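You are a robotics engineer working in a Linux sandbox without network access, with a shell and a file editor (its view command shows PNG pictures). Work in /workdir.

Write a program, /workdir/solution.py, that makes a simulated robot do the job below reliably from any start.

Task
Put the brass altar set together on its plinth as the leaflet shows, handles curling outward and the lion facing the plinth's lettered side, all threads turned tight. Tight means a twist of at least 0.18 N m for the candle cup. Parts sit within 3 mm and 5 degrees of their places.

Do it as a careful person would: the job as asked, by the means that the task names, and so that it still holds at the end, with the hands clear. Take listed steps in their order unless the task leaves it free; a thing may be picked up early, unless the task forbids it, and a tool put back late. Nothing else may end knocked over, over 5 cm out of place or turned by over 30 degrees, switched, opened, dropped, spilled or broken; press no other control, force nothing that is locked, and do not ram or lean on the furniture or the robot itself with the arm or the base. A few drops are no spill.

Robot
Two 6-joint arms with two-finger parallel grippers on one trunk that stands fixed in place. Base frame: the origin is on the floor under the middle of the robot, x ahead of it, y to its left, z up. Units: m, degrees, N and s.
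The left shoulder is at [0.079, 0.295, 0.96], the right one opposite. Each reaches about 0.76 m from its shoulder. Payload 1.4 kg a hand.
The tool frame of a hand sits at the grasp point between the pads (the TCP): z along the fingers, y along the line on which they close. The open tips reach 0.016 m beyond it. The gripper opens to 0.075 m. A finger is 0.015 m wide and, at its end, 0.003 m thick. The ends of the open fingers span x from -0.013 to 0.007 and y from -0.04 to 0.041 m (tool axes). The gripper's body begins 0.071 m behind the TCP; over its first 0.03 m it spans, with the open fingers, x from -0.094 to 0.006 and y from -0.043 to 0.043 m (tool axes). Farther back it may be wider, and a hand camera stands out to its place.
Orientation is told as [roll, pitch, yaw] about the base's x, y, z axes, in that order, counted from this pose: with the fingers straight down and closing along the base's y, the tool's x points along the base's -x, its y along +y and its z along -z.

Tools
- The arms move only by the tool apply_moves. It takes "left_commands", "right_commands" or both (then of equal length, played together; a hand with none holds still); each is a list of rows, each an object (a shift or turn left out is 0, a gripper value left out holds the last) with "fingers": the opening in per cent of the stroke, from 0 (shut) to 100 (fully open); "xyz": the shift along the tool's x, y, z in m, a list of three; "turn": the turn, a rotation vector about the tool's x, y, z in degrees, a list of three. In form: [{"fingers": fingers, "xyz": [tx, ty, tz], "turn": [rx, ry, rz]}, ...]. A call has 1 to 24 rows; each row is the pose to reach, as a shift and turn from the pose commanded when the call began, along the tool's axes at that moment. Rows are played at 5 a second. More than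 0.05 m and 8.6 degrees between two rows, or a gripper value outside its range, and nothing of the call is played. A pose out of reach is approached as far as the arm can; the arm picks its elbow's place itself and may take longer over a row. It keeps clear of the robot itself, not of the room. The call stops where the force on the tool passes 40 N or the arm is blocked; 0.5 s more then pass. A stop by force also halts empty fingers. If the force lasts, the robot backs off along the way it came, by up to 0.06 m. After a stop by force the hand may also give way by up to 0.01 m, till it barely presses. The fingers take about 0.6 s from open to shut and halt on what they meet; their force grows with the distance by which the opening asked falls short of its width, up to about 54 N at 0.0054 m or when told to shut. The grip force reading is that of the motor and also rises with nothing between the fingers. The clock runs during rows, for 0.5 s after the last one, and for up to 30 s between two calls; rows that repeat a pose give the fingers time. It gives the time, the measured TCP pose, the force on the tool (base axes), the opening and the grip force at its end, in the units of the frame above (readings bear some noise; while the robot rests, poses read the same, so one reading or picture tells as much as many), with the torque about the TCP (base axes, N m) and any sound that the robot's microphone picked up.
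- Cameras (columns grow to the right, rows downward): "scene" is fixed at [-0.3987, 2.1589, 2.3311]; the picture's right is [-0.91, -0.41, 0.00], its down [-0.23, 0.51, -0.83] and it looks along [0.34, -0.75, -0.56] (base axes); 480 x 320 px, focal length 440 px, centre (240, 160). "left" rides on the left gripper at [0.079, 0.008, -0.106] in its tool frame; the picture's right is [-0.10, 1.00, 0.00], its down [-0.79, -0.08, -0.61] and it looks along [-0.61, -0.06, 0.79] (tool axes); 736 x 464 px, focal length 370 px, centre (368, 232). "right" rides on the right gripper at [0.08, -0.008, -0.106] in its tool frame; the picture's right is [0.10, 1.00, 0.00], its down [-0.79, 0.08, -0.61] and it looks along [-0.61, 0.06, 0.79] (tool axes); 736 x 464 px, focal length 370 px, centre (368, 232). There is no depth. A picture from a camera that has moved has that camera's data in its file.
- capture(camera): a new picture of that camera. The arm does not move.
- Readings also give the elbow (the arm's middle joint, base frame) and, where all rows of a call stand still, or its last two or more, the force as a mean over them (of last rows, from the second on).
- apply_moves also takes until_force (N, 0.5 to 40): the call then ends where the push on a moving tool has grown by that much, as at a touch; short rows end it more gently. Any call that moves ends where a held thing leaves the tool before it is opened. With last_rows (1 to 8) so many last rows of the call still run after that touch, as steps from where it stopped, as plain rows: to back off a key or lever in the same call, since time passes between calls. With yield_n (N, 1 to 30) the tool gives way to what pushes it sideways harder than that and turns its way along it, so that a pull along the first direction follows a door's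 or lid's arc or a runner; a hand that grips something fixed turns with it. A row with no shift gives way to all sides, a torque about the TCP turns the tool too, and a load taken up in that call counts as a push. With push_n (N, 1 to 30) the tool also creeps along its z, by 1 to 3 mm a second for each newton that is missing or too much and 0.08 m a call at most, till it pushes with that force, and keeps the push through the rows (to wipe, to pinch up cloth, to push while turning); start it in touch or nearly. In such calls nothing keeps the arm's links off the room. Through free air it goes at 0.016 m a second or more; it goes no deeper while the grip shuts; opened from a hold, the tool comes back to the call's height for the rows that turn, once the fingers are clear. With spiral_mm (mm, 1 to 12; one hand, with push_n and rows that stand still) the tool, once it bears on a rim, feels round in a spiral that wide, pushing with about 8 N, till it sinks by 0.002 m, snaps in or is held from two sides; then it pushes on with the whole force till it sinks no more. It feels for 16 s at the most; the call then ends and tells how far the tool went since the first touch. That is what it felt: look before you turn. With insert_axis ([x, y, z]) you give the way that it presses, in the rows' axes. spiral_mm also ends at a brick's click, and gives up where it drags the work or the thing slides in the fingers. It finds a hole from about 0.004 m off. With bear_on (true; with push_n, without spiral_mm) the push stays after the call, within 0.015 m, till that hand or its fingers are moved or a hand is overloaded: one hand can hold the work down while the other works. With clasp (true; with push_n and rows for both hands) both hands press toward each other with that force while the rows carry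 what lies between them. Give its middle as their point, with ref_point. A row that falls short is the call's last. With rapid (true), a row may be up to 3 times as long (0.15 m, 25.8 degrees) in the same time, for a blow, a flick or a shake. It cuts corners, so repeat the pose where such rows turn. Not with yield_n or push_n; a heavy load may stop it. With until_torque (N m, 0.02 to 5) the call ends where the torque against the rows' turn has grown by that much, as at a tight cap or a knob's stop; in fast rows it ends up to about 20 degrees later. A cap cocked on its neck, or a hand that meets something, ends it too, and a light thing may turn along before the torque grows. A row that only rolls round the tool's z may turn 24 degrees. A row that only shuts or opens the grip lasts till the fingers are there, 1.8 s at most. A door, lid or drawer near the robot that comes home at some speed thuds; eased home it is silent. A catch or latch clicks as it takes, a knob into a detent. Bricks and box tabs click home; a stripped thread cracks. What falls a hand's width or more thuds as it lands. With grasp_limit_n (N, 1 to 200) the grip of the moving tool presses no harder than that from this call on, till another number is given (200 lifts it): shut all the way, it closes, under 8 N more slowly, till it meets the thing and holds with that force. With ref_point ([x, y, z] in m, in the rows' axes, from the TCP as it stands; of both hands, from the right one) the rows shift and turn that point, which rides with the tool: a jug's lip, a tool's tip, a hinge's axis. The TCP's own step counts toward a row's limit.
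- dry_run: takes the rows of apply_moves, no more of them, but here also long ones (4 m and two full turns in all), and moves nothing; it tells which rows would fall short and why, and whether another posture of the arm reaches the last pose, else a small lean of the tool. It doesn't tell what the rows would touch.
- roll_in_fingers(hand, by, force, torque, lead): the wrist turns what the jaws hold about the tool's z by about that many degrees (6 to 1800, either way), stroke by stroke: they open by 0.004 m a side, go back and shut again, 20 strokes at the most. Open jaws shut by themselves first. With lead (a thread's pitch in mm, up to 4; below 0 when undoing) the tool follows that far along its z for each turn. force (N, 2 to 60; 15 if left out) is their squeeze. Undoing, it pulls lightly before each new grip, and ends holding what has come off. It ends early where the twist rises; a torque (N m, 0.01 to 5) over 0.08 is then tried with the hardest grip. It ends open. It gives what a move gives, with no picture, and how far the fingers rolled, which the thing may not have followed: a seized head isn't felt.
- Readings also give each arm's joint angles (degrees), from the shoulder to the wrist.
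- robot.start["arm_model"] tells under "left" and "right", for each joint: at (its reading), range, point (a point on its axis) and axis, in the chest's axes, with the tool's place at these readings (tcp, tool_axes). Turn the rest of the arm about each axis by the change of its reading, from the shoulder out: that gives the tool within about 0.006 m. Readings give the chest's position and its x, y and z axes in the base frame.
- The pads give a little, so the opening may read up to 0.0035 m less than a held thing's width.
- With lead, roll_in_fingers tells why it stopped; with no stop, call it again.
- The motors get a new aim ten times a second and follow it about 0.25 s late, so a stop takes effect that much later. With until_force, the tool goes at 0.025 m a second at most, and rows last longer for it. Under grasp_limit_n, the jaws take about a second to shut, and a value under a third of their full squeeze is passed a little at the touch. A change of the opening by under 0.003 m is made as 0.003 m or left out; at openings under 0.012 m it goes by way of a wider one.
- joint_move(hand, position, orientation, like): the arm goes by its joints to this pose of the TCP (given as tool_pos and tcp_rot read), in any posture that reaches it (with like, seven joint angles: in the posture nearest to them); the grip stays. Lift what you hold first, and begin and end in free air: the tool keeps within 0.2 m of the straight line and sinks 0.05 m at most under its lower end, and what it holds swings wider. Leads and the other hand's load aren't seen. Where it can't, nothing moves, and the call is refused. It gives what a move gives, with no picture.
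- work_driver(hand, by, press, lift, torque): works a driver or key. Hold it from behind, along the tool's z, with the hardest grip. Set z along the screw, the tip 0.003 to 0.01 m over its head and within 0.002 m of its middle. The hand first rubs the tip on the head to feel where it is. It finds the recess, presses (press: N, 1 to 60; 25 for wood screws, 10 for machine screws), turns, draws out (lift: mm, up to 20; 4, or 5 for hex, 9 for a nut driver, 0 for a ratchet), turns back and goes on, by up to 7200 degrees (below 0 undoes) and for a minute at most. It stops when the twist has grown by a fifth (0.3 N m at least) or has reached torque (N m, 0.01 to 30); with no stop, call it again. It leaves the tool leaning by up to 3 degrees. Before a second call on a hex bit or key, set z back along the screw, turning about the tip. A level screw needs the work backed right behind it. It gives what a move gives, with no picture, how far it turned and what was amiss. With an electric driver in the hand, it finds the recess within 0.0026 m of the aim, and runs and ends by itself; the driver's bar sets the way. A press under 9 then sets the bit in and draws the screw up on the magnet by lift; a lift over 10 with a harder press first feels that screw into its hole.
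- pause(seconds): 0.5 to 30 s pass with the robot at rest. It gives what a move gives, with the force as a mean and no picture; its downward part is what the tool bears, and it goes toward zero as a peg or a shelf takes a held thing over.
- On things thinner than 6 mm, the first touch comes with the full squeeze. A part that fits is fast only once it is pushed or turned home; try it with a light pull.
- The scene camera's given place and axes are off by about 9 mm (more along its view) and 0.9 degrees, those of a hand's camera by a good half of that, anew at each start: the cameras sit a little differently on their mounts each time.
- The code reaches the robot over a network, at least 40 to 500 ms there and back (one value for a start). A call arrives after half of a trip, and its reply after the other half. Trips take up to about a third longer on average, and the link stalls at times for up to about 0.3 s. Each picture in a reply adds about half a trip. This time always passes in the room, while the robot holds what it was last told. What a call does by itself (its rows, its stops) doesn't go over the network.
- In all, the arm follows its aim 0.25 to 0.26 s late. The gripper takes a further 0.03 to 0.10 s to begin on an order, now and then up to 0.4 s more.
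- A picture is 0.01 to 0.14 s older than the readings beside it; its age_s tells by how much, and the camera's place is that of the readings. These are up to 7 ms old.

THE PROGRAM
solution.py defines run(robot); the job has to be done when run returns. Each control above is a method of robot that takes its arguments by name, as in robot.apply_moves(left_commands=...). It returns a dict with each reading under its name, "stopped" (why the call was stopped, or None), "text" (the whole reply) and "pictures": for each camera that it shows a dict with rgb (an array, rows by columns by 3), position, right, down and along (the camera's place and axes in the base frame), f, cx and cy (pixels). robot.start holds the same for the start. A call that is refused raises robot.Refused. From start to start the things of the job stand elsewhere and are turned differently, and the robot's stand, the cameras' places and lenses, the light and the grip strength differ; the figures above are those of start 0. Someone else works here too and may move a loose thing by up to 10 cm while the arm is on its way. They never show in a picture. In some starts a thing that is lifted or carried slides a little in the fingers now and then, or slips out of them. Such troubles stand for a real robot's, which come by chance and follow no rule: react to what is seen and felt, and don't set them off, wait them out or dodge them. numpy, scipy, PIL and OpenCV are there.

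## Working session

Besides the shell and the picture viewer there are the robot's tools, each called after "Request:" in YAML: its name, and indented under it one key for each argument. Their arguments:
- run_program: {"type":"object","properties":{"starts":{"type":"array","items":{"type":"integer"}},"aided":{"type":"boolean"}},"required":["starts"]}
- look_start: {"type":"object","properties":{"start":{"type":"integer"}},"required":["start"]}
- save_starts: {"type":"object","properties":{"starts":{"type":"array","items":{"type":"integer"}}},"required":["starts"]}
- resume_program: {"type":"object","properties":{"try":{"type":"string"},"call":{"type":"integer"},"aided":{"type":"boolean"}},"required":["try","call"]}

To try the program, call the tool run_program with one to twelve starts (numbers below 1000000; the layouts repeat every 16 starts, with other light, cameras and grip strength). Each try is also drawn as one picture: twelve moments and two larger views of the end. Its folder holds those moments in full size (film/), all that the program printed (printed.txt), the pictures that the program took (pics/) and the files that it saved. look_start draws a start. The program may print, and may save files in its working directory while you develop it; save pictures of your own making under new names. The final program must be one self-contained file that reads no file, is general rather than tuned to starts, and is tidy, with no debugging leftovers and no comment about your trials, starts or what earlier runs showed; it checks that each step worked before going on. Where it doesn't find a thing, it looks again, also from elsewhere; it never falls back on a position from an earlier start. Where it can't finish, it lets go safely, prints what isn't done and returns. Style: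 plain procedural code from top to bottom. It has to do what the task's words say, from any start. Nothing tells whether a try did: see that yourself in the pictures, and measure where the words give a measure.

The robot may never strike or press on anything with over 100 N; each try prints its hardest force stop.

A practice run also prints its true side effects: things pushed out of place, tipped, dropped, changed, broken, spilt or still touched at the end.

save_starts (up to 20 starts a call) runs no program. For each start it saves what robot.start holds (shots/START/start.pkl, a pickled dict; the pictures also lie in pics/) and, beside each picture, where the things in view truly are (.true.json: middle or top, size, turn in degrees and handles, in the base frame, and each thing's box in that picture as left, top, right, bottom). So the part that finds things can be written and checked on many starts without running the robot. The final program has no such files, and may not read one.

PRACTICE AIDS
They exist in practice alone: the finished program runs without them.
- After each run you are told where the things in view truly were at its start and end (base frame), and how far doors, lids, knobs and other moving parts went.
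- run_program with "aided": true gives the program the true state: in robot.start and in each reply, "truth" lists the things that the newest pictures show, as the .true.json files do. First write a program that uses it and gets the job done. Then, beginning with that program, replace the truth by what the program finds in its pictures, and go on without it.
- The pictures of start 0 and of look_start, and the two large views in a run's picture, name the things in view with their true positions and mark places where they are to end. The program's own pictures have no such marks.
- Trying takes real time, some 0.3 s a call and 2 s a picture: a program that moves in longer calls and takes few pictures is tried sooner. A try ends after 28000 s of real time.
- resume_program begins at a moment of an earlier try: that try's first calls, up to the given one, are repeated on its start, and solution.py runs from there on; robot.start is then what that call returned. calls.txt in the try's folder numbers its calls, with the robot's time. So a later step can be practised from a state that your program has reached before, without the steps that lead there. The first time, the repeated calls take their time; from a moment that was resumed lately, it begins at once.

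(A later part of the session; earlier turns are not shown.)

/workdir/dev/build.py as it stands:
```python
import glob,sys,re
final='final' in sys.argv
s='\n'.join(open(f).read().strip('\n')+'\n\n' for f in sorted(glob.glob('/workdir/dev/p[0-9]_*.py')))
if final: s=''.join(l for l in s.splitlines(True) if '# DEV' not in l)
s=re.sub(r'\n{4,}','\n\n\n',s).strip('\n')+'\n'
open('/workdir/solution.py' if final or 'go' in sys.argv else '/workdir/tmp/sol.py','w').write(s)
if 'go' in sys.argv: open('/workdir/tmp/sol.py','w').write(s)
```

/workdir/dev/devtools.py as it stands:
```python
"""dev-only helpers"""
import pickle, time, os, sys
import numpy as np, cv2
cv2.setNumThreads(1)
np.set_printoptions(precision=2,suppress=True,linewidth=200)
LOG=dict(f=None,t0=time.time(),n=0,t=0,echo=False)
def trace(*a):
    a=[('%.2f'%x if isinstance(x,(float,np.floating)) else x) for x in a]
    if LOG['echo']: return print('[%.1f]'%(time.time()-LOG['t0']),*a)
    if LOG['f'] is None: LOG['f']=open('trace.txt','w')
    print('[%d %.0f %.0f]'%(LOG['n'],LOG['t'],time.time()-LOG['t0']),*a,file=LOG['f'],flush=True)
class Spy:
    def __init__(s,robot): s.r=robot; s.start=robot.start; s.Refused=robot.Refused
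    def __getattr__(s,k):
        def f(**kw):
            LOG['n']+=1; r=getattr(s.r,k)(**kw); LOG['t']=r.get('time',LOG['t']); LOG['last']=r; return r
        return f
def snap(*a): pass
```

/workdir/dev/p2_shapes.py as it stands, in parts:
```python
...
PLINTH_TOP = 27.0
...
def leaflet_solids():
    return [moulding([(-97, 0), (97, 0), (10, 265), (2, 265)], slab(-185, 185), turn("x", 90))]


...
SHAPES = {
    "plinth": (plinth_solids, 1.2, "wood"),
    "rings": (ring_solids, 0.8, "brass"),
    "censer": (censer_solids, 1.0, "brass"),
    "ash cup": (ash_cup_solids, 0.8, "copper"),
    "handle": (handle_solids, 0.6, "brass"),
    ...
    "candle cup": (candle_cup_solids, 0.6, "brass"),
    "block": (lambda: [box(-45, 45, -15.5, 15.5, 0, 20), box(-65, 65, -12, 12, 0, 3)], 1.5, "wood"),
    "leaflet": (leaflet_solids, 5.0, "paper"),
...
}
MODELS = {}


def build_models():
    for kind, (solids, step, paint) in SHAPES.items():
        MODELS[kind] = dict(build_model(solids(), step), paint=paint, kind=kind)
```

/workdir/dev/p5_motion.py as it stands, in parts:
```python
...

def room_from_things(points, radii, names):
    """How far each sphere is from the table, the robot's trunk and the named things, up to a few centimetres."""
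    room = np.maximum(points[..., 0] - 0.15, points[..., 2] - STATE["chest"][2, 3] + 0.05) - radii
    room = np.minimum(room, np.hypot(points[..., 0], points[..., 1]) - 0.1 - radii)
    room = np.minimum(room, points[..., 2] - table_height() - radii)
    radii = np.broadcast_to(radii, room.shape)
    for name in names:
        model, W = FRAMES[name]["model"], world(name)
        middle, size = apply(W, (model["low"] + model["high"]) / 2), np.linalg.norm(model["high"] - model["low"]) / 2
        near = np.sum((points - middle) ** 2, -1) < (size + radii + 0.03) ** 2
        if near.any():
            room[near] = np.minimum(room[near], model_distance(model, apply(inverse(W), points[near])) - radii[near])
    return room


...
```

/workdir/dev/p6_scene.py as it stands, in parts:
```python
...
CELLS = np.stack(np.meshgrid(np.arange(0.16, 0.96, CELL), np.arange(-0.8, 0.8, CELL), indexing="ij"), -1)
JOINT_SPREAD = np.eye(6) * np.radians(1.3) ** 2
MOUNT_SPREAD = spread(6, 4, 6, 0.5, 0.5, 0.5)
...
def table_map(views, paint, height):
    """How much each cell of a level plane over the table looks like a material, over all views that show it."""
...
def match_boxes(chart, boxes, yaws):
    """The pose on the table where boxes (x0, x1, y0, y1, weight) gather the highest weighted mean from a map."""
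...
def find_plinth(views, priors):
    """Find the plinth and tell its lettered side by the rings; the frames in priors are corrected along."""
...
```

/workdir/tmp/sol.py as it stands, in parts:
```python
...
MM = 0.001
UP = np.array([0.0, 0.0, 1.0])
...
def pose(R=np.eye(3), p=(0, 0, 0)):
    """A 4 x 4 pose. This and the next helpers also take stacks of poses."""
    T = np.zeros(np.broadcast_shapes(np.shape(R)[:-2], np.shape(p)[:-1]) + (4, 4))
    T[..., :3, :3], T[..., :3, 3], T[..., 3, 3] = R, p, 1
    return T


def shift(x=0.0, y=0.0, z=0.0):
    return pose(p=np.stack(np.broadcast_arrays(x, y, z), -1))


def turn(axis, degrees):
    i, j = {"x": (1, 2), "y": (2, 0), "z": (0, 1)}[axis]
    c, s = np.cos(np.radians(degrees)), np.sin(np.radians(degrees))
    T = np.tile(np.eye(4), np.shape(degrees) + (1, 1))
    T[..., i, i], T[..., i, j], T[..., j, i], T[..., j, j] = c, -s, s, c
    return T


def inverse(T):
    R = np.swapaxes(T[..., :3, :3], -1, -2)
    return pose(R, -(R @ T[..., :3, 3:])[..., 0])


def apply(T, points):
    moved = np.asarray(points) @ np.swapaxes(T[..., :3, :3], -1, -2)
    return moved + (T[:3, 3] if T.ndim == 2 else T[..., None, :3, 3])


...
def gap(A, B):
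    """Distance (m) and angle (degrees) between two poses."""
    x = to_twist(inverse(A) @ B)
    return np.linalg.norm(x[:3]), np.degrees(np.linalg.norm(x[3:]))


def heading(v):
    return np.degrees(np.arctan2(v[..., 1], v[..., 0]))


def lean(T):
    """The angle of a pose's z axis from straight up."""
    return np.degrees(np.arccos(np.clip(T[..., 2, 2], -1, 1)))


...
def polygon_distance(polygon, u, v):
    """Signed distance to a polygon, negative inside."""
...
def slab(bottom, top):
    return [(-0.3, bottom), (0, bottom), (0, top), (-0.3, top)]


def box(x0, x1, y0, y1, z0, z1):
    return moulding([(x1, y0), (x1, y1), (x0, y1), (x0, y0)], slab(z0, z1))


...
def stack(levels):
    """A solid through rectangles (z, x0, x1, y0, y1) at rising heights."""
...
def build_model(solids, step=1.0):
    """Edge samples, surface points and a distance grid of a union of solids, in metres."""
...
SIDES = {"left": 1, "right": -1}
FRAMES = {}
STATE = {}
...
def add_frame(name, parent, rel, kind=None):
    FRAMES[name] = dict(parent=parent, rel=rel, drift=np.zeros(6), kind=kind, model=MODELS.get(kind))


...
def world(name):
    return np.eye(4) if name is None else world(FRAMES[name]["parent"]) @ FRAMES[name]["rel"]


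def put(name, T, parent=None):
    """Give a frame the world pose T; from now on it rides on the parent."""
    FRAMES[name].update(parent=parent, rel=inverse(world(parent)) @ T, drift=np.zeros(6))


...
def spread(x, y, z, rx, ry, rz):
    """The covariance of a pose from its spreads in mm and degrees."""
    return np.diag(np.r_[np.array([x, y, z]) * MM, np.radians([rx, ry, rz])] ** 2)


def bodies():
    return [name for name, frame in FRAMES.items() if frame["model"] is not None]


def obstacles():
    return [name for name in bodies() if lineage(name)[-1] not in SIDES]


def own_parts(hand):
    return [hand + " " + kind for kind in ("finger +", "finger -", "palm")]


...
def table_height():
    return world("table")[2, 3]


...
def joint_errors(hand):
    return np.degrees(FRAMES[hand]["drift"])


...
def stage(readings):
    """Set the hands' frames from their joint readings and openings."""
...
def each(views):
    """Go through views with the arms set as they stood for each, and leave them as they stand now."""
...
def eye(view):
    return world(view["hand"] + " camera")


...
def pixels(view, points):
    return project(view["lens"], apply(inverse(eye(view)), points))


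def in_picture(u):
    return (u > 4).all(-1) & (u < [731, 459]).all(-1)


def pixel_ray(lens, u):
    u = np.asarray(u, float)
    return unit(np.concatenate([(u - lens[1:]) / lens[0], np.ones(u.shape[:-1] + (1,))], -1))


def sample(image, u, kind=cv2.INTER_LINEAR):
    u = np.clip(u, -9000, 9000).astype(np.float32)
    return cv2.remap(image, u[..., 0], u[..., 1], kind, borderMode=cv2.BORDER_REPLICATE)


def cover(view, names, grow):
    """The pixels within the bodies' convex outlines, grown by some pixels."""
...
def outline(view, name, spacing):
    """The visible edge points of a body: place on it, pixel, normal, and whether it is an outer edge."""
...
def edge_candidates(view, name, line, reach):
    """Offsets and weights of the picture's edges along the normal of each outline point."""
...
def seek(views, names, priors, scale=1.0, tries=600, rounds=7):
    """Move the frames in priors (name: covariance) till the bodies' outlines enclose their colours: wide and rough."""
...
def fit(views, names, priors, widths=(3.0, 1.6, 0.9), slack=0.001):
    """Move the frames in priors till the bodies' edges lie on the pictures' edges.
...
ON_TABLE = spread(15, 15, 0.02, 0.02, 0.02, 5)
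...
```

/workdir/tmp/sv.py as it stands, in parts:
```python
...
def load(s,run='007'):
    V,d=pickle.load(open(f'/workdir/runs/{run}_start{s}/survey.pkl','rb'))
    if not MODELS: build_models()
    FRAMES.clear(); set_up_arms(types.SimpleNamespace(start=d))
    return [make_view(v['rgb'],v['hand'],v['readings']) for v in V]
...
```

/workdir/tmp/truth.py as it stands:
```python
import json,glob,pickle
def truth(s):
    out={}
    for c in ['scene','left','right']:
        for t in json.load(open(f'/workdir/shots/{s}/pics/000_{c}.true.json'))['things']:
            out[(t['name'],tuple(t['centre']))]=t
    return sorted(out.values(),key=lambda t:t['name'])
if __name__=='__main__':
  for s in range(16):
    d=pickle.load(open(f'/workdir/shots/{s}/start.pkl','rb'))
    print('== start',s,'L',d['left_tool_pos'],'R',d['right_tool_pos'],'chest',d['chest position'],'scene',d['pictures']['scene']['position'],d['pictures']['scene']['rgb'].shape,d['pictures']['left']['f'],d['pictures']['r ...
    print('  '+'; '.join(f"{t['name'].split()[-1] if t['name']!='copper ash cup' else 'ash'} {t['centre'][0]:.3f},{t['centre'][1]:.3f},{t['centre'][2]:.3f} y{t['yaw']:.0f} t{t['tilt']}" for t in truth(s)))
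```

View /workdir/tmp/m2.png

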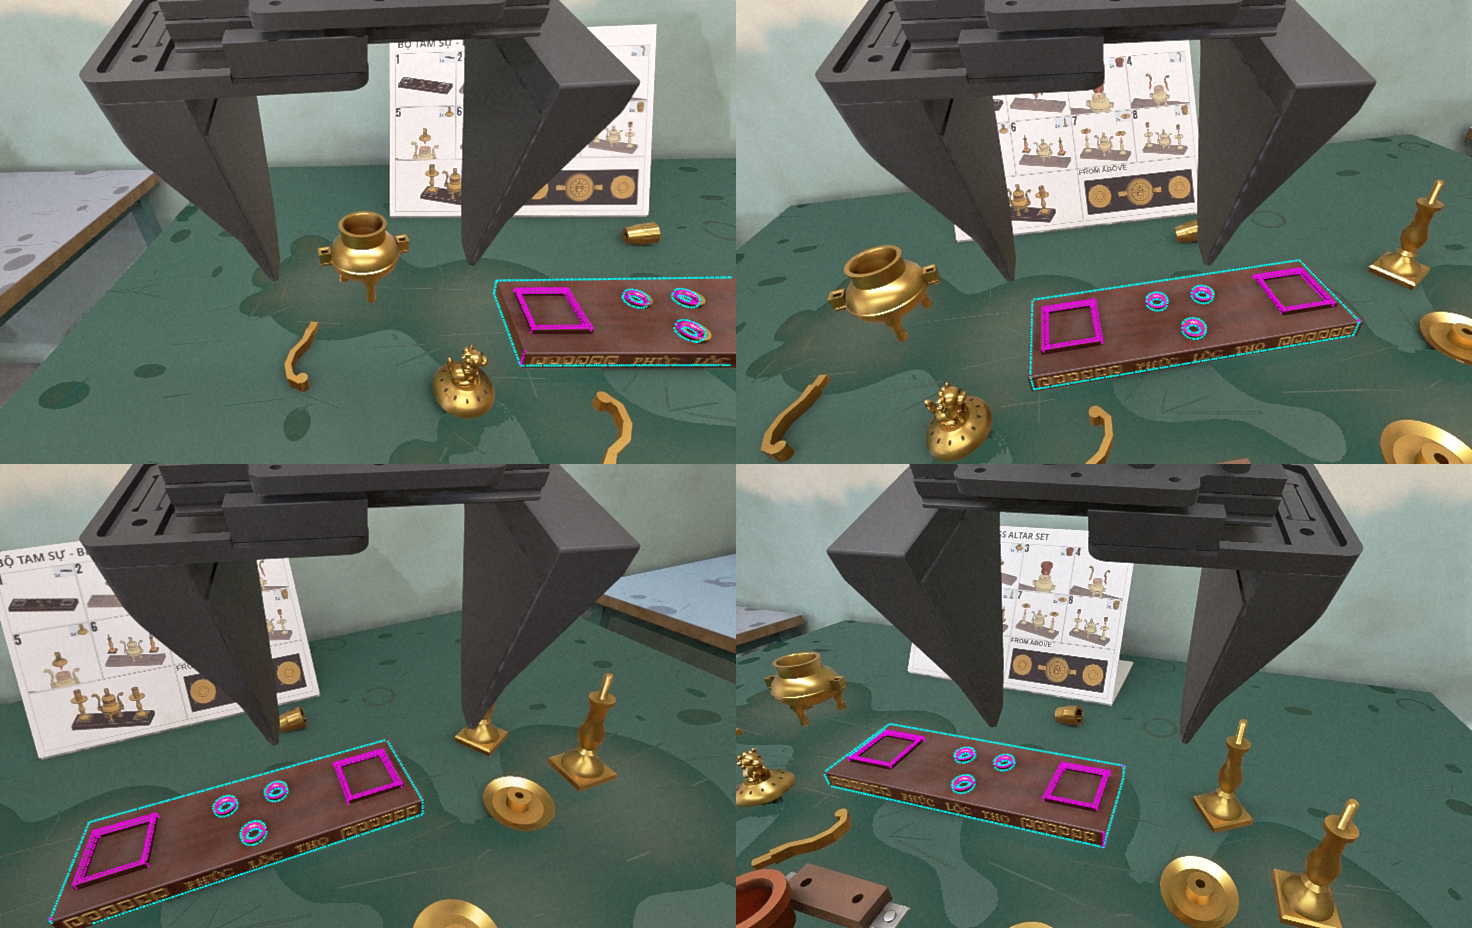

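View /workdir/tmp/m.png

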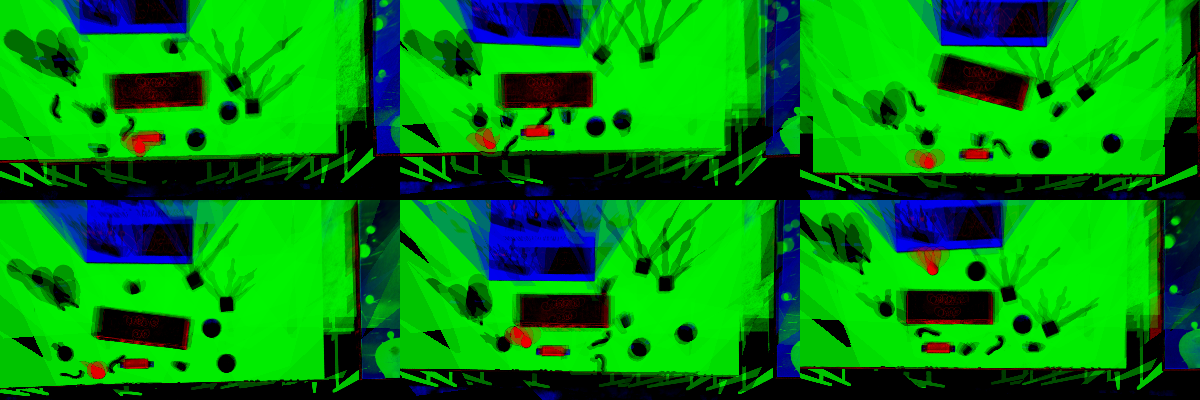

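```bash
cd /workdir && python3 - <<'E'
s=open('dev/p2_shapes.py').read()
s=s.replace('slab(-185, 185)','slab(-210, 210)')
s=s.replace('''box(-65, 65, -12, 12, 0, 3)], 1.5, "wood")''','''box(-61, 61, -11, 11, 0, 3)], 1.5, "copper")''')
i=s.index('MODELS = {}')
s=s[:i]+'''MODELS = {}

# How many turns about its own axis leave a kind of part as it was; a round one is tried in 24.
FOLDS = {"censer": 1, "ash cup": 24, "handle": 1, "lid": 1, "candlestick": 4, "drip pan": 24, "candle cup": 24}
PARTS = {"censer": "censer", "ash cup": "ash cup", "lid": "lid",
         **{"%s %d" % (kind, k): kind for kind in ("handle", "candlestick", "drip pan", "candle cup") for k in (1, 2)}}


def symmetries(kind):
    return turn("z", np.arange(FOLDS[kind]) * 360 / FOLDS[kind])


def headings(kind, rest, step=15):
    """A rest pose turned about the vertical, in all the ways that differ."""
    return turn("z", np.arange(0, 360 / (FOLDS[kind] if abs(rest[2, 2]) > 0.99 else 1), step)) @ rest


def rest_poses(kind):
    """The poses in which a part lies still on a level surface, with its centre over the origin."""
    centre = MODELS[kind]["centre"]
    planes = ConvexHull(MODELS[kind]["hull"] - centre).equations
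    planes = planes[((-planes[:, 3:] * planes[:, :3]) @ planes[:, :3].T + planes[:, 3]).max(1) < 1e-5]
    rests = []
    for plane in planes[np.argsort(-planes[:, 3])]:
        if all((symmetries(kind)[:, :3, :3] @ plane[:3] @ T[2, :3]).min() > -np.cos(np.radians(20)) for T in rests):
            R = Rotation.align_vectors([-UP], [plane[:3]])[0].as_matrix()
            rests.append(pose(R, -plane[3] * UP - R @ centre))
    return rests


def build_models():
    for kind, (solids, step, paint) in SHAPES.items():
        MODELS[kind] = dict(build_model(solids(), step), paint=paint)
    for kind in FOLDS:
        MODELS[kind]["rests"] = rest_poses(kind)
'''
open('dev/p2_shapes.py','w').write(s)
s=open('dev/p6_scene.py').read()
s=s.rstrip()+'''


def find_furniture(views):
    """The table's top, the leaflet and the block that is screwed to the table."""
    green = cv2.morphologyEx(np.uint8(table_map(views, "green", 0) > 0.6), cv2.MORPH_OPEN, np.ones((7, 7), np.uint8))
    patch = max(cv2.findContours(green, cv2.RETR_EXTERNAL, cv2.CHAIN_APPROX_SIMPLE)[0], key=cv2.contourArea)
    STATE["top"] = CELLS[tuple(cv2.convexHull(patch)[:, 0, ::-1].T)]
    card = [(-97, -60, -210, 210, 1.5), (-130, -101, -210, 210, -1), (-97, -70, -250, 250, -0.5)]
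    bar = [(-45, 45, -15, 15, 1.6), (-55, 55, -32, 32, -1.4)]
    for kind, height, boxes in (("leaflet", 0, card), ("block", 0.018, bar)):
        score, T = match_boxes(table_map(views, MODELS[kind]["paint"], height), boxes, range(-176, 181, 4))
        trace(kind, score, T[:2, 3], heading(T[:, 0]))  # DEV
        if score > 0.25:
            add_frame(kind, "table", T, kind)


def inside_table(points):
    """How far points lie within the table's edge."""
    return -polygon_distance(STATE["top"], points[..., 0], points[..., 1])


# ---------------------------------------------------------------- finding the parts


def missing():
    return [name for name in PARTS if name not in FRAMES]


def support_along(origin, ray, height):
    """Where a ray comes to a height over what lies under it: the plinth or the table."""
    for level in (PLINTH_TOP * MM, 0):
        point = origin + ray * (table_height() + level + height - origin[2]) / min(ray[2], -0.05)
        if level == 0 or (np.abs(apply(inverse(world("plinth")), point)[:2]) < [0.175, 0.055]).all():
            return point - height * UP


def hidden_in(view):
    return cover(view, [name for name in bodies() if name not in ("plinth", "leaflet")], 2)


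def blobs(view, paint, hidden):
    """The pixels of each patch of a material that no known thing accounts for."""
    mask = cv2.morphologyEx(np.uint8(view["paints"][paint] > 128), cv2.MORPH_CLOSE, np.ones((3, 3), np.uint8))
    mask = cv2.morphologyEx(mask & (1 - hidden), cv2.MORPH_OPEN, np.ones((3, 3), np.uint8))
    count, labels, stats, _ = cv2.connectedComponentsWithStats(mask)
    return [np.argwhere(labels == k)[:, ::-1] for k in range(1, count) if stats[k, 4] > 150]


def likenesses(view, blob, hidden, kind):
    """For each way that a kind of part can lie: how well its silhouette can match a blob, and its pose then."""
    model, C, middle, found = MODELS[kind], eye(view), blob.mean(0), []
    ray = C[:3, :3] @ pixel_ray(view["lens"], middle)
    for rest in model["rests"]:
        height = apply(rest, model["centre"])[2]
        foot = support_along(C[:3, 3], ray, height)
        cell = 0.004 * view["lens"][0] / apply(inverse(C), foot + height * UP)[2]
        if cell < 1.5 or inside_table(foot[None])[0] < -0.015:
            continue
        size, grid = 48, middle + cell * (np.stack(np.mgrid[:48, :48], -1) - 23.5)
        shown = (sample(hidden, grid) == 0) & in_picture(grid)
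        poses = shift(*foot) @ headings(kind, rest)
        u = pixels(view, apply(poses, model["skin"]))

        def raster(points):
            k = np.clip((points - middle) / cell + size / 2, 0, size - 1).astype(int)
            filled = np.zeros((len(points), size, size), bool)
            filled[np.arange(len(points))[:, None], k[..., 0], k[..., 1]] = True
            return filled & shown
        offset, wanted = np.zeros((len(u), 2)), raster(blob[None])
        for _ in range(2):
            filled = raster(u + offset[:, None])
            offset += middle - np.einsum("nij,ijk->nk", filled, grid) / (filled.sum((1, 2))[:, None] + 1e-6)
        filled = raster(u + offset[:, None])
        overlap = (filled & wanted).sum((1, 2)) / ((filled | wanted).sum((1, 2)) + 10)
        k = overlap.argmax()
        ray_to_centre = C[:3, :3] @ pixel_ray(view["lens"], middle + offset[k])
        found.append((overlap[k], kind, shift(*support_along(C[:3, 3], ray_to_centre, height) - foot) @ poses[k]))
    return found


def overlap_depth(kind, T, names):
    """How deep a part at a pose would stick in the named things."""
    return -room_from_things(apply(T, MODELS[kind]["skin"][::3]), 0.0, names, furniture=False).min()


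def best_fit(views, name, poses, cov, slack=0.3):
    """Fit a part from each of several poses and leave it at the best. Returns what fit does for it."""
    results, parent = [], FRAMES[name]["parent"]
    for T in poses:
        put(name, T, parent)
        seek(views, [name], {name: cov}, tries=300, rounds=5)
        found = fit([dict(view) for view in views], [name], {name: cov}, slack=slack)[name]
        results.append((found[0] + found[2], found, world(name)))
    _, found, T = max(results, key=lambda result: result[0])
    put(name, T, parent)
    return found


def settle_heading(views, name):
    """Tell the front of the lid and of the censer from their other sides."""
    turns = {"lid": np.arange(0, 360, 30), "censer": np.array([0, 180])}.get(name)
    if turns is not None:
        best_fit(views, name, world(name) @ turn("z", turns), spread(1.5, 1.5, 1.5, 0.5, 0.5, 8))


def identify(views):
    """Look in the views for the parts whose place is not known, and add those that are found."""
    before = None
    while missing() and missing() != before:
        before, guesses = missing(), []
        for view in each(views):
            hidden = hidden_in(view)
            for paint in ("brass", "copper"):
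                kinds = [kind for kind in FOLDS if MODELS[kind]["paint"] == paint and kind in map(PARTS.get, before)]
                for blob in blobs(view, paint, hidden) if kinds else []:
                    found = [like for kind in kinds for like in likenesses(view, blob, hidden, kind) if like[0] > 0.5]
                    if found:
                        guesses.append(sorted(found, key=lambda like: -like[0])[:3])
        for guess in sorted(guesses, key=lambda guess: -guess[0][0]):
            results = []
            for overlap, kind, T in guess:
                name = next((name for name in missing() if PARTS[name] == kind), None)
                if name and overlap > guess[0][0] - 0.08 and overlap_depth(kind, T, obstacles()) < 0.004 \\
                        and not taken(apply(T, MODELS[kind]["centre"])):
                    add_frame(name, "table", np.eye(4), kind)
                    share, count, inner = best_fit(views, name, [T], spread(6, 6, 2, 2, 2, 8))
                    trace("  try", name, overlap, lean(T), T[:2, 3], share, count, inner)  # DEV
                    if share > 0.55 and count > 25:
                        results.append((share + inner + overlap, name, world(name)))
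                    del FRAMES[name]
            if results:
                _, name, T = max(results, key=lambda result: result[0])
                add_frame(name, "table", inverse(world("table")) @ T, PARTS[name])
                settle_heading(views, name)


def taken(point):
    return any(np.linalg.norm(apply(world(name), FRAMES[name]["model"]["centre"]) - point) < 0.025
               for name in PARTS if name in FRAMES)

'''
open('dev/p6_scene.py','w').write(s)
s=open('dev/p5_motion.py').read()
s=s.replace('''def room_from_things(points, radii, names):''','''def room_from_things(points, radii, names, furniture=True):''')
s=s.replace('''    room = np.minimum(room, points[..., 2] - table_height() - radii)
''','''    room = np.minimum(room, points[..., 2] - table_height() - radii) if furniture else np.ones(room.shape)
''')
open('dev/p5_motion.py','w').write(s)
E
cat >> tmp/sv.py <<'E'
def true_poses(T):
    out=[]
    for t in T:
        k=[k for k in list(FOLDS)+['plinth'] if k in t['name']]
        if not k: continue
        k=k[0]; c=shift(*t['centre'])
        if k=='handle': P=c@turn('z',t['yaw'])@turn('x',t['tilt'])@shift(-.0059,0,-.0415)
        elif k=='candle cup' and t['tilt']>20: P=c@turn('z',t['yaw']-90)@turn('x',t['tilt'])@shift(0,0,-.0185)
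        else: P=c@turn('z',t['yaw'])@shift(0,0,-t['size'][2]/2)
        out.append((k,P))
    return out
def compare(s):
    P=true_poses(truth(s)); A=[p for k,p in P if k=='plinth'][0]; X=A@inverse(world('plinth')); o=[]
    for n in PARTS:
        if n not in FRAMES: o.append(n+' MISSING'); continue
        k=PARTS[n]; W=X@world(n); c=MODELS[k]['centre']
        p=min([p for kk,p in P if kk==k],key=lambda p:np.linalg.norm(apply(p,c)-apply(W,c)))
        a=np.degrees(np.arccos(np.clip(p[:3,2]@W[:3,2],-1,1))) if FOLDS[k]>4 else min(gap(p,W@S)[1] for S in symmetries(k))
        o.append('%s %s %.0f'%(n[:3] if k!='candle cup' else 'cup',','.join('%.0f'%x for x in 1e3*(apply(W,c)-apply(p,c))),a))
    print(s,'plinth off',1e3*(world('plinth')-A)[:3,3],' | '.join(o))
E
cat > tmp/t1.py <<'E'
from sv import *
for s in map(int,sys.argv[1:]):
    V=load(s); t=time.time()
    for h in SIDES:
        W=[v for v in V if v['hand']==h]
        pr={h+' camera':MOUNT_SPREAD}
        seek(W[:3],own_parts(h)[:2],pr); fit(W,own_parts(h)[:2],pr)
    add_frame('plinth','table',np.eye(4),'plinth'); add_frame('rings','plinth',np.eye(4),'rings')
    find_plinth(V,{'left':JOINT_SPREAD,'right':JOINT_SPREAD,'table':spread(.01,.01,15,.01,.01,.01)})
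    find_furniture(V); identify(V); compare(s); print(time.time()-t)
    pickle.dump(({n:{k:x for k,x in f.items() if k!='model'} for n,f in FRAMES.items()},[v['slack'] for v in V],STATE['top']),open(f'tmp/st{s}.pkl','wb'))
print({k:[int(lean(r)) for r in MODELS[k]['rests']] for k in FOLDS},{k:len(MODELS[k]['skin']) for k in FOLDS})
E
python3 tmp/t1.py 0 10
```

```text
[5.9] plinth 8 [0.34 0.04] [   0.54 1941.      0.68    0.71  823.      0.7 ]
[6.4] leaflet 0.83 [0.92 0.28] 0.00
[6.8] block 0.45 [0.37 0.24] -164.00
[44.5]   try censer 0.93 0.00 [0.65 0.5 ] 0.95 507 0.89
[45.4]   try candlestick 1 0.92 0.00 [ 0.53 -0.21] 0.88 1091 0.86
[45.7]   try lid 0.90 0.00 [0.49 0.4 ] 0.94 511 0.80
[45.9]   try lid 0.86 106.04 [0.47 0.39] 0.37 452 0.53
[46.2]   try lid 0.84 105.70 [0.47 0.39] 0.37 432 0.56
[49.1]   try drip pan 1 0.89 180.00 [0.38 0.02] 0.62 353 0.41
[49.2]   try drip pan 1 0.89 0.00 [0.39 0.01] 0.60 355 0.61
[49.5]   try candlestick 2 0.88 0.00 [ 0.62 -0.13] 0.94 703 0.85
[49.7]   try drip pan 2 0.88 180.00 [ 0.51 -0.11] 0.77 512 0.44
[49.9]   try drip pan 2 0.84 0.00 [ 0.51 -0.12] 0.76 509 0.74
[50.0]   try candle cup 1 0.87 79.27 [0.75 0.12] 0.91 184 0.82
[50.1]   try candle cup 2 0.84 79.27 [0.36 0.37] 0.77 208 0.76
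[50.3]   try handle 1 0.83 89.80 [0.41 0.3 ] 0.96 512 0.90
[50.5]   try handle 1 0.80 93.68 [0.41 0.3 ] 0.51 493 0.45
[50.6]   try handle 2 0.81 89.80 [0.57 0.55] 0.96 348 0.86
[50.8]   try ash cup 0.80 78.11 [0.37 0.16] 0.22 371 0.17
[51.0]   try ash cup 0.77 180.00 [0.4  0.18] 0.16 390 0.15
[51.2]   try ash cup 0.74 0.00 [0.39 0.17] 0.12 389 0.14
[51.3]   try ash cup 0.68 78.11 [0.38 0.17] 0.27 283 0.27
[51.5]   try ash cup 0.61 0.00 [0.37 0.2 ] 0.13 284 0.21
[51.6]   try ash cup 0.65 78.11 [0.37 0.16] 0.12 308 0.19
[51.8]   try ash cup 0.57 180.00 [0.39 0.19] 0.15 387 0.14
[52.0]   try ash cup 0.57 0.00 [0.38 0.19] 0.10 361 0.17
[52.2]   try ash cup 0.62 78.11 [0.42 0.16] 0.15 404 0.13
[52.4]   try ash cup 0.58 78.11 [0.41 0.18] 0.26 277 0.30
[52.8]   try ash cup 0.80 78.11 [0.37 0.16] 0.22 371 0.17
[53.0]   try ash cup 0.77 180.00 [0.4  0.18] 0.16 390 0.15
[53.2]   try ash cup 0.74 0.00 [0.39 0.17] 0.12 389 0.14
[53.4]   try ash cup 0.68 78.11 [0.38 0.17] 0.27 283 0.27
[53.5]   try ash cup 0.61 0.00 [0.37 0.2 ] 0.13 284 0.21
[53.7]   try ash cup 0.65 78.11 [0.37 0.16] 0.12 308 0.19
[53.9]   try ash cup 0.57 180.00 [0.39 0.19] 0.15 387 0.14
[54.1]   try ash cup 0.57 0.00 [0.38 0.19] 0.10 361 0.17
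[54.3]   try ash cup 0.62 78.11 [0.4  0.18] 0.21 284 0.26
[54.5]   try ash cup 0.58 0.00 [0.41 0.21] 0.06 435 0.11
[54.7]   try ash cup 0.62 78.11 [0.42 0.16] 0.15 404 0.13
0 plinth off [ 4.1  11.52 -6.28] cen -7,3,2 1 | ash cup MISSING | lid -8,1,3 1 | han -5,-1,1 2 | han -5,2,0 1 | can -3,-3,-0 0 | can -1,-2,-1 1 | dri -11,0,1 1 | dri -5,-2,2 1 | cup -2,-2,-0 1 | cup -9,-1,0 1
51.75599694252014
[57.7] plinth 9 [0.65 0.02] [   0.64 1977.      0.8     0.78  953.      0.71]
[58.2] leaflet 0.73 [0.73 0.23] 0.00
[58.5] block 0.57 [0.34 0.18] -84.00
[90.9]   try censer 0.93 0.00 [0.5  0.48] 0.93 702 0.90
[91.2]   try censer 0.86 131.88 [0.46 0.48] 0.34 704 0.38
[92.1]   try ash cup 0.93 0.00 [0.39 0.29] 0.97 316 0.90
[92.2]   try ash cup 0.90 78.11 [0.37 0.27] 0.50 324 0.41
[92.4]   try lid 0.92 0.00 [0.38 0.38] 0.78 270 0.68
[92.5]   try lid 0.87 106.04 [0.35 0.39] 0.31 304 0.48
[92.7]   try lid 0.84 105.70 [0.36 0.39] 0.32 308 0.48
[94.6]   try candlestick 1 0.91 0.00 [ 0.69 -0.17] 0.94 509 0.88
[94.7]   try drip pan 1 0.90 0.00 [ 0.41 -0.33] 0.91 358 0.79
[94.9]   try drip pan 1 0.89 180.00 [ 0.41 -0.33] 0.94 354 0.51
[95.1]   try candlestick 2 0.89 0.00 [ 0.62 -0.26] 0.95 603 0.90
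[95.3]   try drip pan 2 0.89 180.00 [ 0.34 -0.16] 0.48 331 0.34
[95.4]   try drip pan 2 0.88 0.00 [ 0.35 -0.15] 0.76 341 0.68
[95.6]   try candle cup 1 0.84 79.27 [ 0.58 -0.02] 0.87 261 0.87
[95.7]   try candle cup 1 0.83 0.00 [ 0.59 -0.02] 0.47 271 0.50
[95.9]   try candle cup 1 0.81 180.00 [ 0.6  -0.02] 0.44 267 0.44
[96.0]   try candle cup 2 0.83 79.27 [ 0.45 -0.1 ] 0.87 433 0.80
[96.2]   try handle 1 0.80 93.68 [0.36 0.03] 0.60 364 0.56
[96.3]   try handle 1 0.77 89.80 [0.36 0.04] 0.86 418 0.79
[96.5]   try handle 2 0.76 151.88 [ 0.36 -0.16] 0.04 100 0.28
[96.6]   try handle 2 0.76 89.80 [ 0.24 -0.01] 0.79 365 0.77
[96.7]   try handle 2 0.71 93.68 [ 0.24 -0.01] 0.29 379 0.31
10 plinth off [ -4.84 -11.48  -6.32] cen -1,1,-1 0 | ash -2,1,-1 0 | lid -3,0,0 1 | han -3,1,2 1 | han -5,1,0 1 | can 1,-2,-0 1 | can -3,-1,1 1 | dri -7,0,3 1 | dri -6,1,3 1 | cup -2,-1,0 1 | cup -3,0,3 1
41.795183181762695
{'censer': [65, 74, 74, 110, 110, 110, 110, 110, 110, 110, 110, 81, 81, 56, 56, 180, 0, 131, 131, 89, 89], 'ash cup': [180, 78, 0], 'handle': [89, 89, 93, 77, 151, 0], 'lid': [0, 113, 113, 111, 111, 110, 110, 105, 105, 106], 'candlestick': [97, 0, 180], 'drip pan': [0, 180], 'candle cup': [79, 0, 180]} {'censer': 5069, 'ash cup': 2217, 'handle': 566, 'lid': 1517, 'candlestick': 1903, 'drip pan': 993, 'candle cup': 793}
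```

```bash
cd /workdir && cat >> tmp/sv.py <<'E'
def restore(s):
    V=load(s); F,sl,top=pickle.load(open(f'/workdir/tmp/st{s}.pkl','rb'))
    for n,f in F.items(): FRAMES[n]=dict(f,model=MODELS.get(f['kind']))
    for v,x in zip(V,sl): v['slack']=x
    STATE['top']=top; stage(STATE['readings']); return V
E
cat > tmp/t3.py <<'E'
from sv import *
import sol
for s in (0,10):
    V=restore(s)
    if s==0: del FRAMES['block']
    names=[n for n in PARTS if n in FRAMES]
    pr={'left':JOINT_SPREAD,'right':JOINT_SPREAD,'table':spread(.01,.01,15,.01,.01,.01),'plinth':ON_TABLE*4,'left camera':MOUNT_SPREAD,'right camera':MOUNT_SPREAD}
    for n in names:
        T=world(n); c=apply(T,MODELS[PARTS[n]]['centre']); r=min(MODELS[PARTS[n]]['rests'],key=lambda r:-r[2,:3]@T[2,:3])
        R=Rotation.align_vectors([UP],[T[:3,:3]@r[2,:3]])[0].as_matrix()@T[:3,:3]
        put(n,pose(R,np.r_[c[:2],table_height()+apply(r,MODELS[PARTS[n]]['centre'])[2]]-R@MODELS[PARTS[n]]['centre']),'table')
        pr[n]=spread(15,15,0.3,0.5,0.5,5)
    t=time.time()
    r=fit(V,names+['plinth','rings']+own_parts('left')[:2]+own_parts('right')[:2],pr,(6,4,3,2,1.4,0.9),0.25)
    print(time.time()-t,{k[:6]:round(float(v[0]),2) for k,v in r.items()})
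    compare(s); print(joint_errors('left'),joint_errors('right'),np.degrees([v['slack'] for v in V]).std(0))
    print([FRAMES[h+' camera']['drift']*np.r_[1e3,1e3,1e3,57,57,57] for h in SIDES])
    # residual vs radius
    for h in SIDES:
        A=[];b=[]
        for v in each([v for v in V if v['hand']==h]):
            for n in names+['plinth','rings']:
                l=outline(v,n,2.5)
                if not l: continue
                o,w=edge_candidates(v,n,l,3); k=(w*np.exp(-o**2/8)).argmax(1); i=np.arange(len(k)); ok=(w[i,k]>0.4)&l['outer']
                d=(l['u']-v['lens'][1:]); rn=np.sum(d*l['normal'],1); r2=np.sum(d*d,1)/370**2
                A.append(np.c_[rn,rn*r2,np.ones(len(k))][ok]); b.append(o[i,k][ok])
        A=np.vstack(A); b=np.concatenate(b); x=np.linalg.lstsq(A,b,rcond=None)[0]; print(h,'df,k1,bias',np.round(x,4).tolist(),b.std(),(b-A@x).std())
    # colours
    for n in ('ash cup','block','plinth'):
        if n in FRAMES:
            P=[]
            for v in each(V):
                soft=v['rgb'].astype(np.float32)+6; red,yel=np.log(soft[...,0]/soft[...,1]),np.log(soft[...,1]/soft[...,2]); g=np.s_[425:,290:450]; red-=np.median(red[g]); yel-=np.median(yel[g])
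                m=cv2.erode(cover(v,[n],0),np.ones((7,7),np.uint8))&(1-cover(v,own_parts(v['hand']),3))&(red>0.05)
                P.append(np.c_[red[m>0],yel[m>0]])
            print(n,np.percentile(np.vstack(P),[5,25,50,75,95],axis=0).T)
E
python3 tmp/t3.py
```

```text
5.897746801376343 {'censer': 0.94, 'lid': 0.93, 'handle': 0.95, 'candle': 0.94, 'drip p': 0.88, 'plinth': 0.58, 'rings': 0.82, 'left f': 0.92, 'right ': 0.81}
0 plinth off [-4.36 17.19 -2.44] cen -1,1,1 1 | ash cup MISSING | lid -1,0,0 0 | han -0,-0,0 2 | han -1,1,-0 1 | can 0,-1,-0 1 | can 1,-0,-0 1 | dri 0,-1,-0 1 | dri 0,-1,-0 1 | cup -0,1,-0 1 | cup -1,-0,-0 1
[-1.25  0.35  0.5   2.07  1.19 -2.04] [ 1.47  0.25 -0.13 -1.72 -0.46 -0.31] [0.09 0.08 0.07 0.08 0.14 0.07]
[array([ 1.8 ,  0.18, -3.79, -0.17, -0.31, -0.34]), array([ 2.76, -4.99, -6.6 ,  0.49,  0.21,  0.34])]
left df,k1,bias [-0.0002, 0.0004, 0.0112] 0.4337442507885071 0.4334705760243989
right df,k1,bias [0.0001, 0.0, -0.0039] 0.5110135187091903 0.5104357138704158
plinth [[0.23 0.29 0.34 0.39 0.64]
 [0.05 0.09 0.11 0.18 0.65]]
6.398121356964111 {'censer': 0.92, 'ash cu': 0.98, 'lid': 0.93, 'handle': 0.91, 'candle': 0.98, 'drip p': 0.95, 'plinth': 0.63, 'rings': 0.86, 'left f': 0.95, 'right ': 0.82}
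10 plinth off [ -6.15 -13.04  -0.56] cen 0,0,1 0 | ash 0,1,0 0 | lid -1,1,0 1 | han -0,1,0 1 | han -1,0,1 1 | can 1,-0,-0 1 | can -0,0,-0 1 | dri -0,-0,0 1 | dri -0,0,0 1 | cup 0,-0,-0 1 | cup -0,0,-0 1
[-0.37  0.16  0.21  0.85 -4.34  0.75] [-1.2  -0.69  1.55  2.99  1.36  0.38] [0.13 0.09 0.21 0.11 0.18 0.11]
[array([-8.03,  1.68,  3.08, -0.38, -0.19, -0.67]), array([ 0.07, -1.73, -6.66, -0.26,  0.15,  0.49])]
left df,k1,bias [0.0001, -0.0007, 0.0241] 0.5098656814978324 0.5079123735471303
right df,k1,bias [0.0005, -0.0009, -0.0563] 0.49069124697053335 0.4895995712592395
ash cup [[0.42 0.47 0.66 0.91 1.11]
 [0.32 0.37 0.61 0.71 0.81]]
block [[0.21 0.25 0.26 0.28 0.35]
 [0.12 0.15 0.17 0.23 0.35]]
plinth [[0.22 0.28 0.32 0.37 0.56]
 [0.03 0.06 0.09 0.12 0.54]]
```

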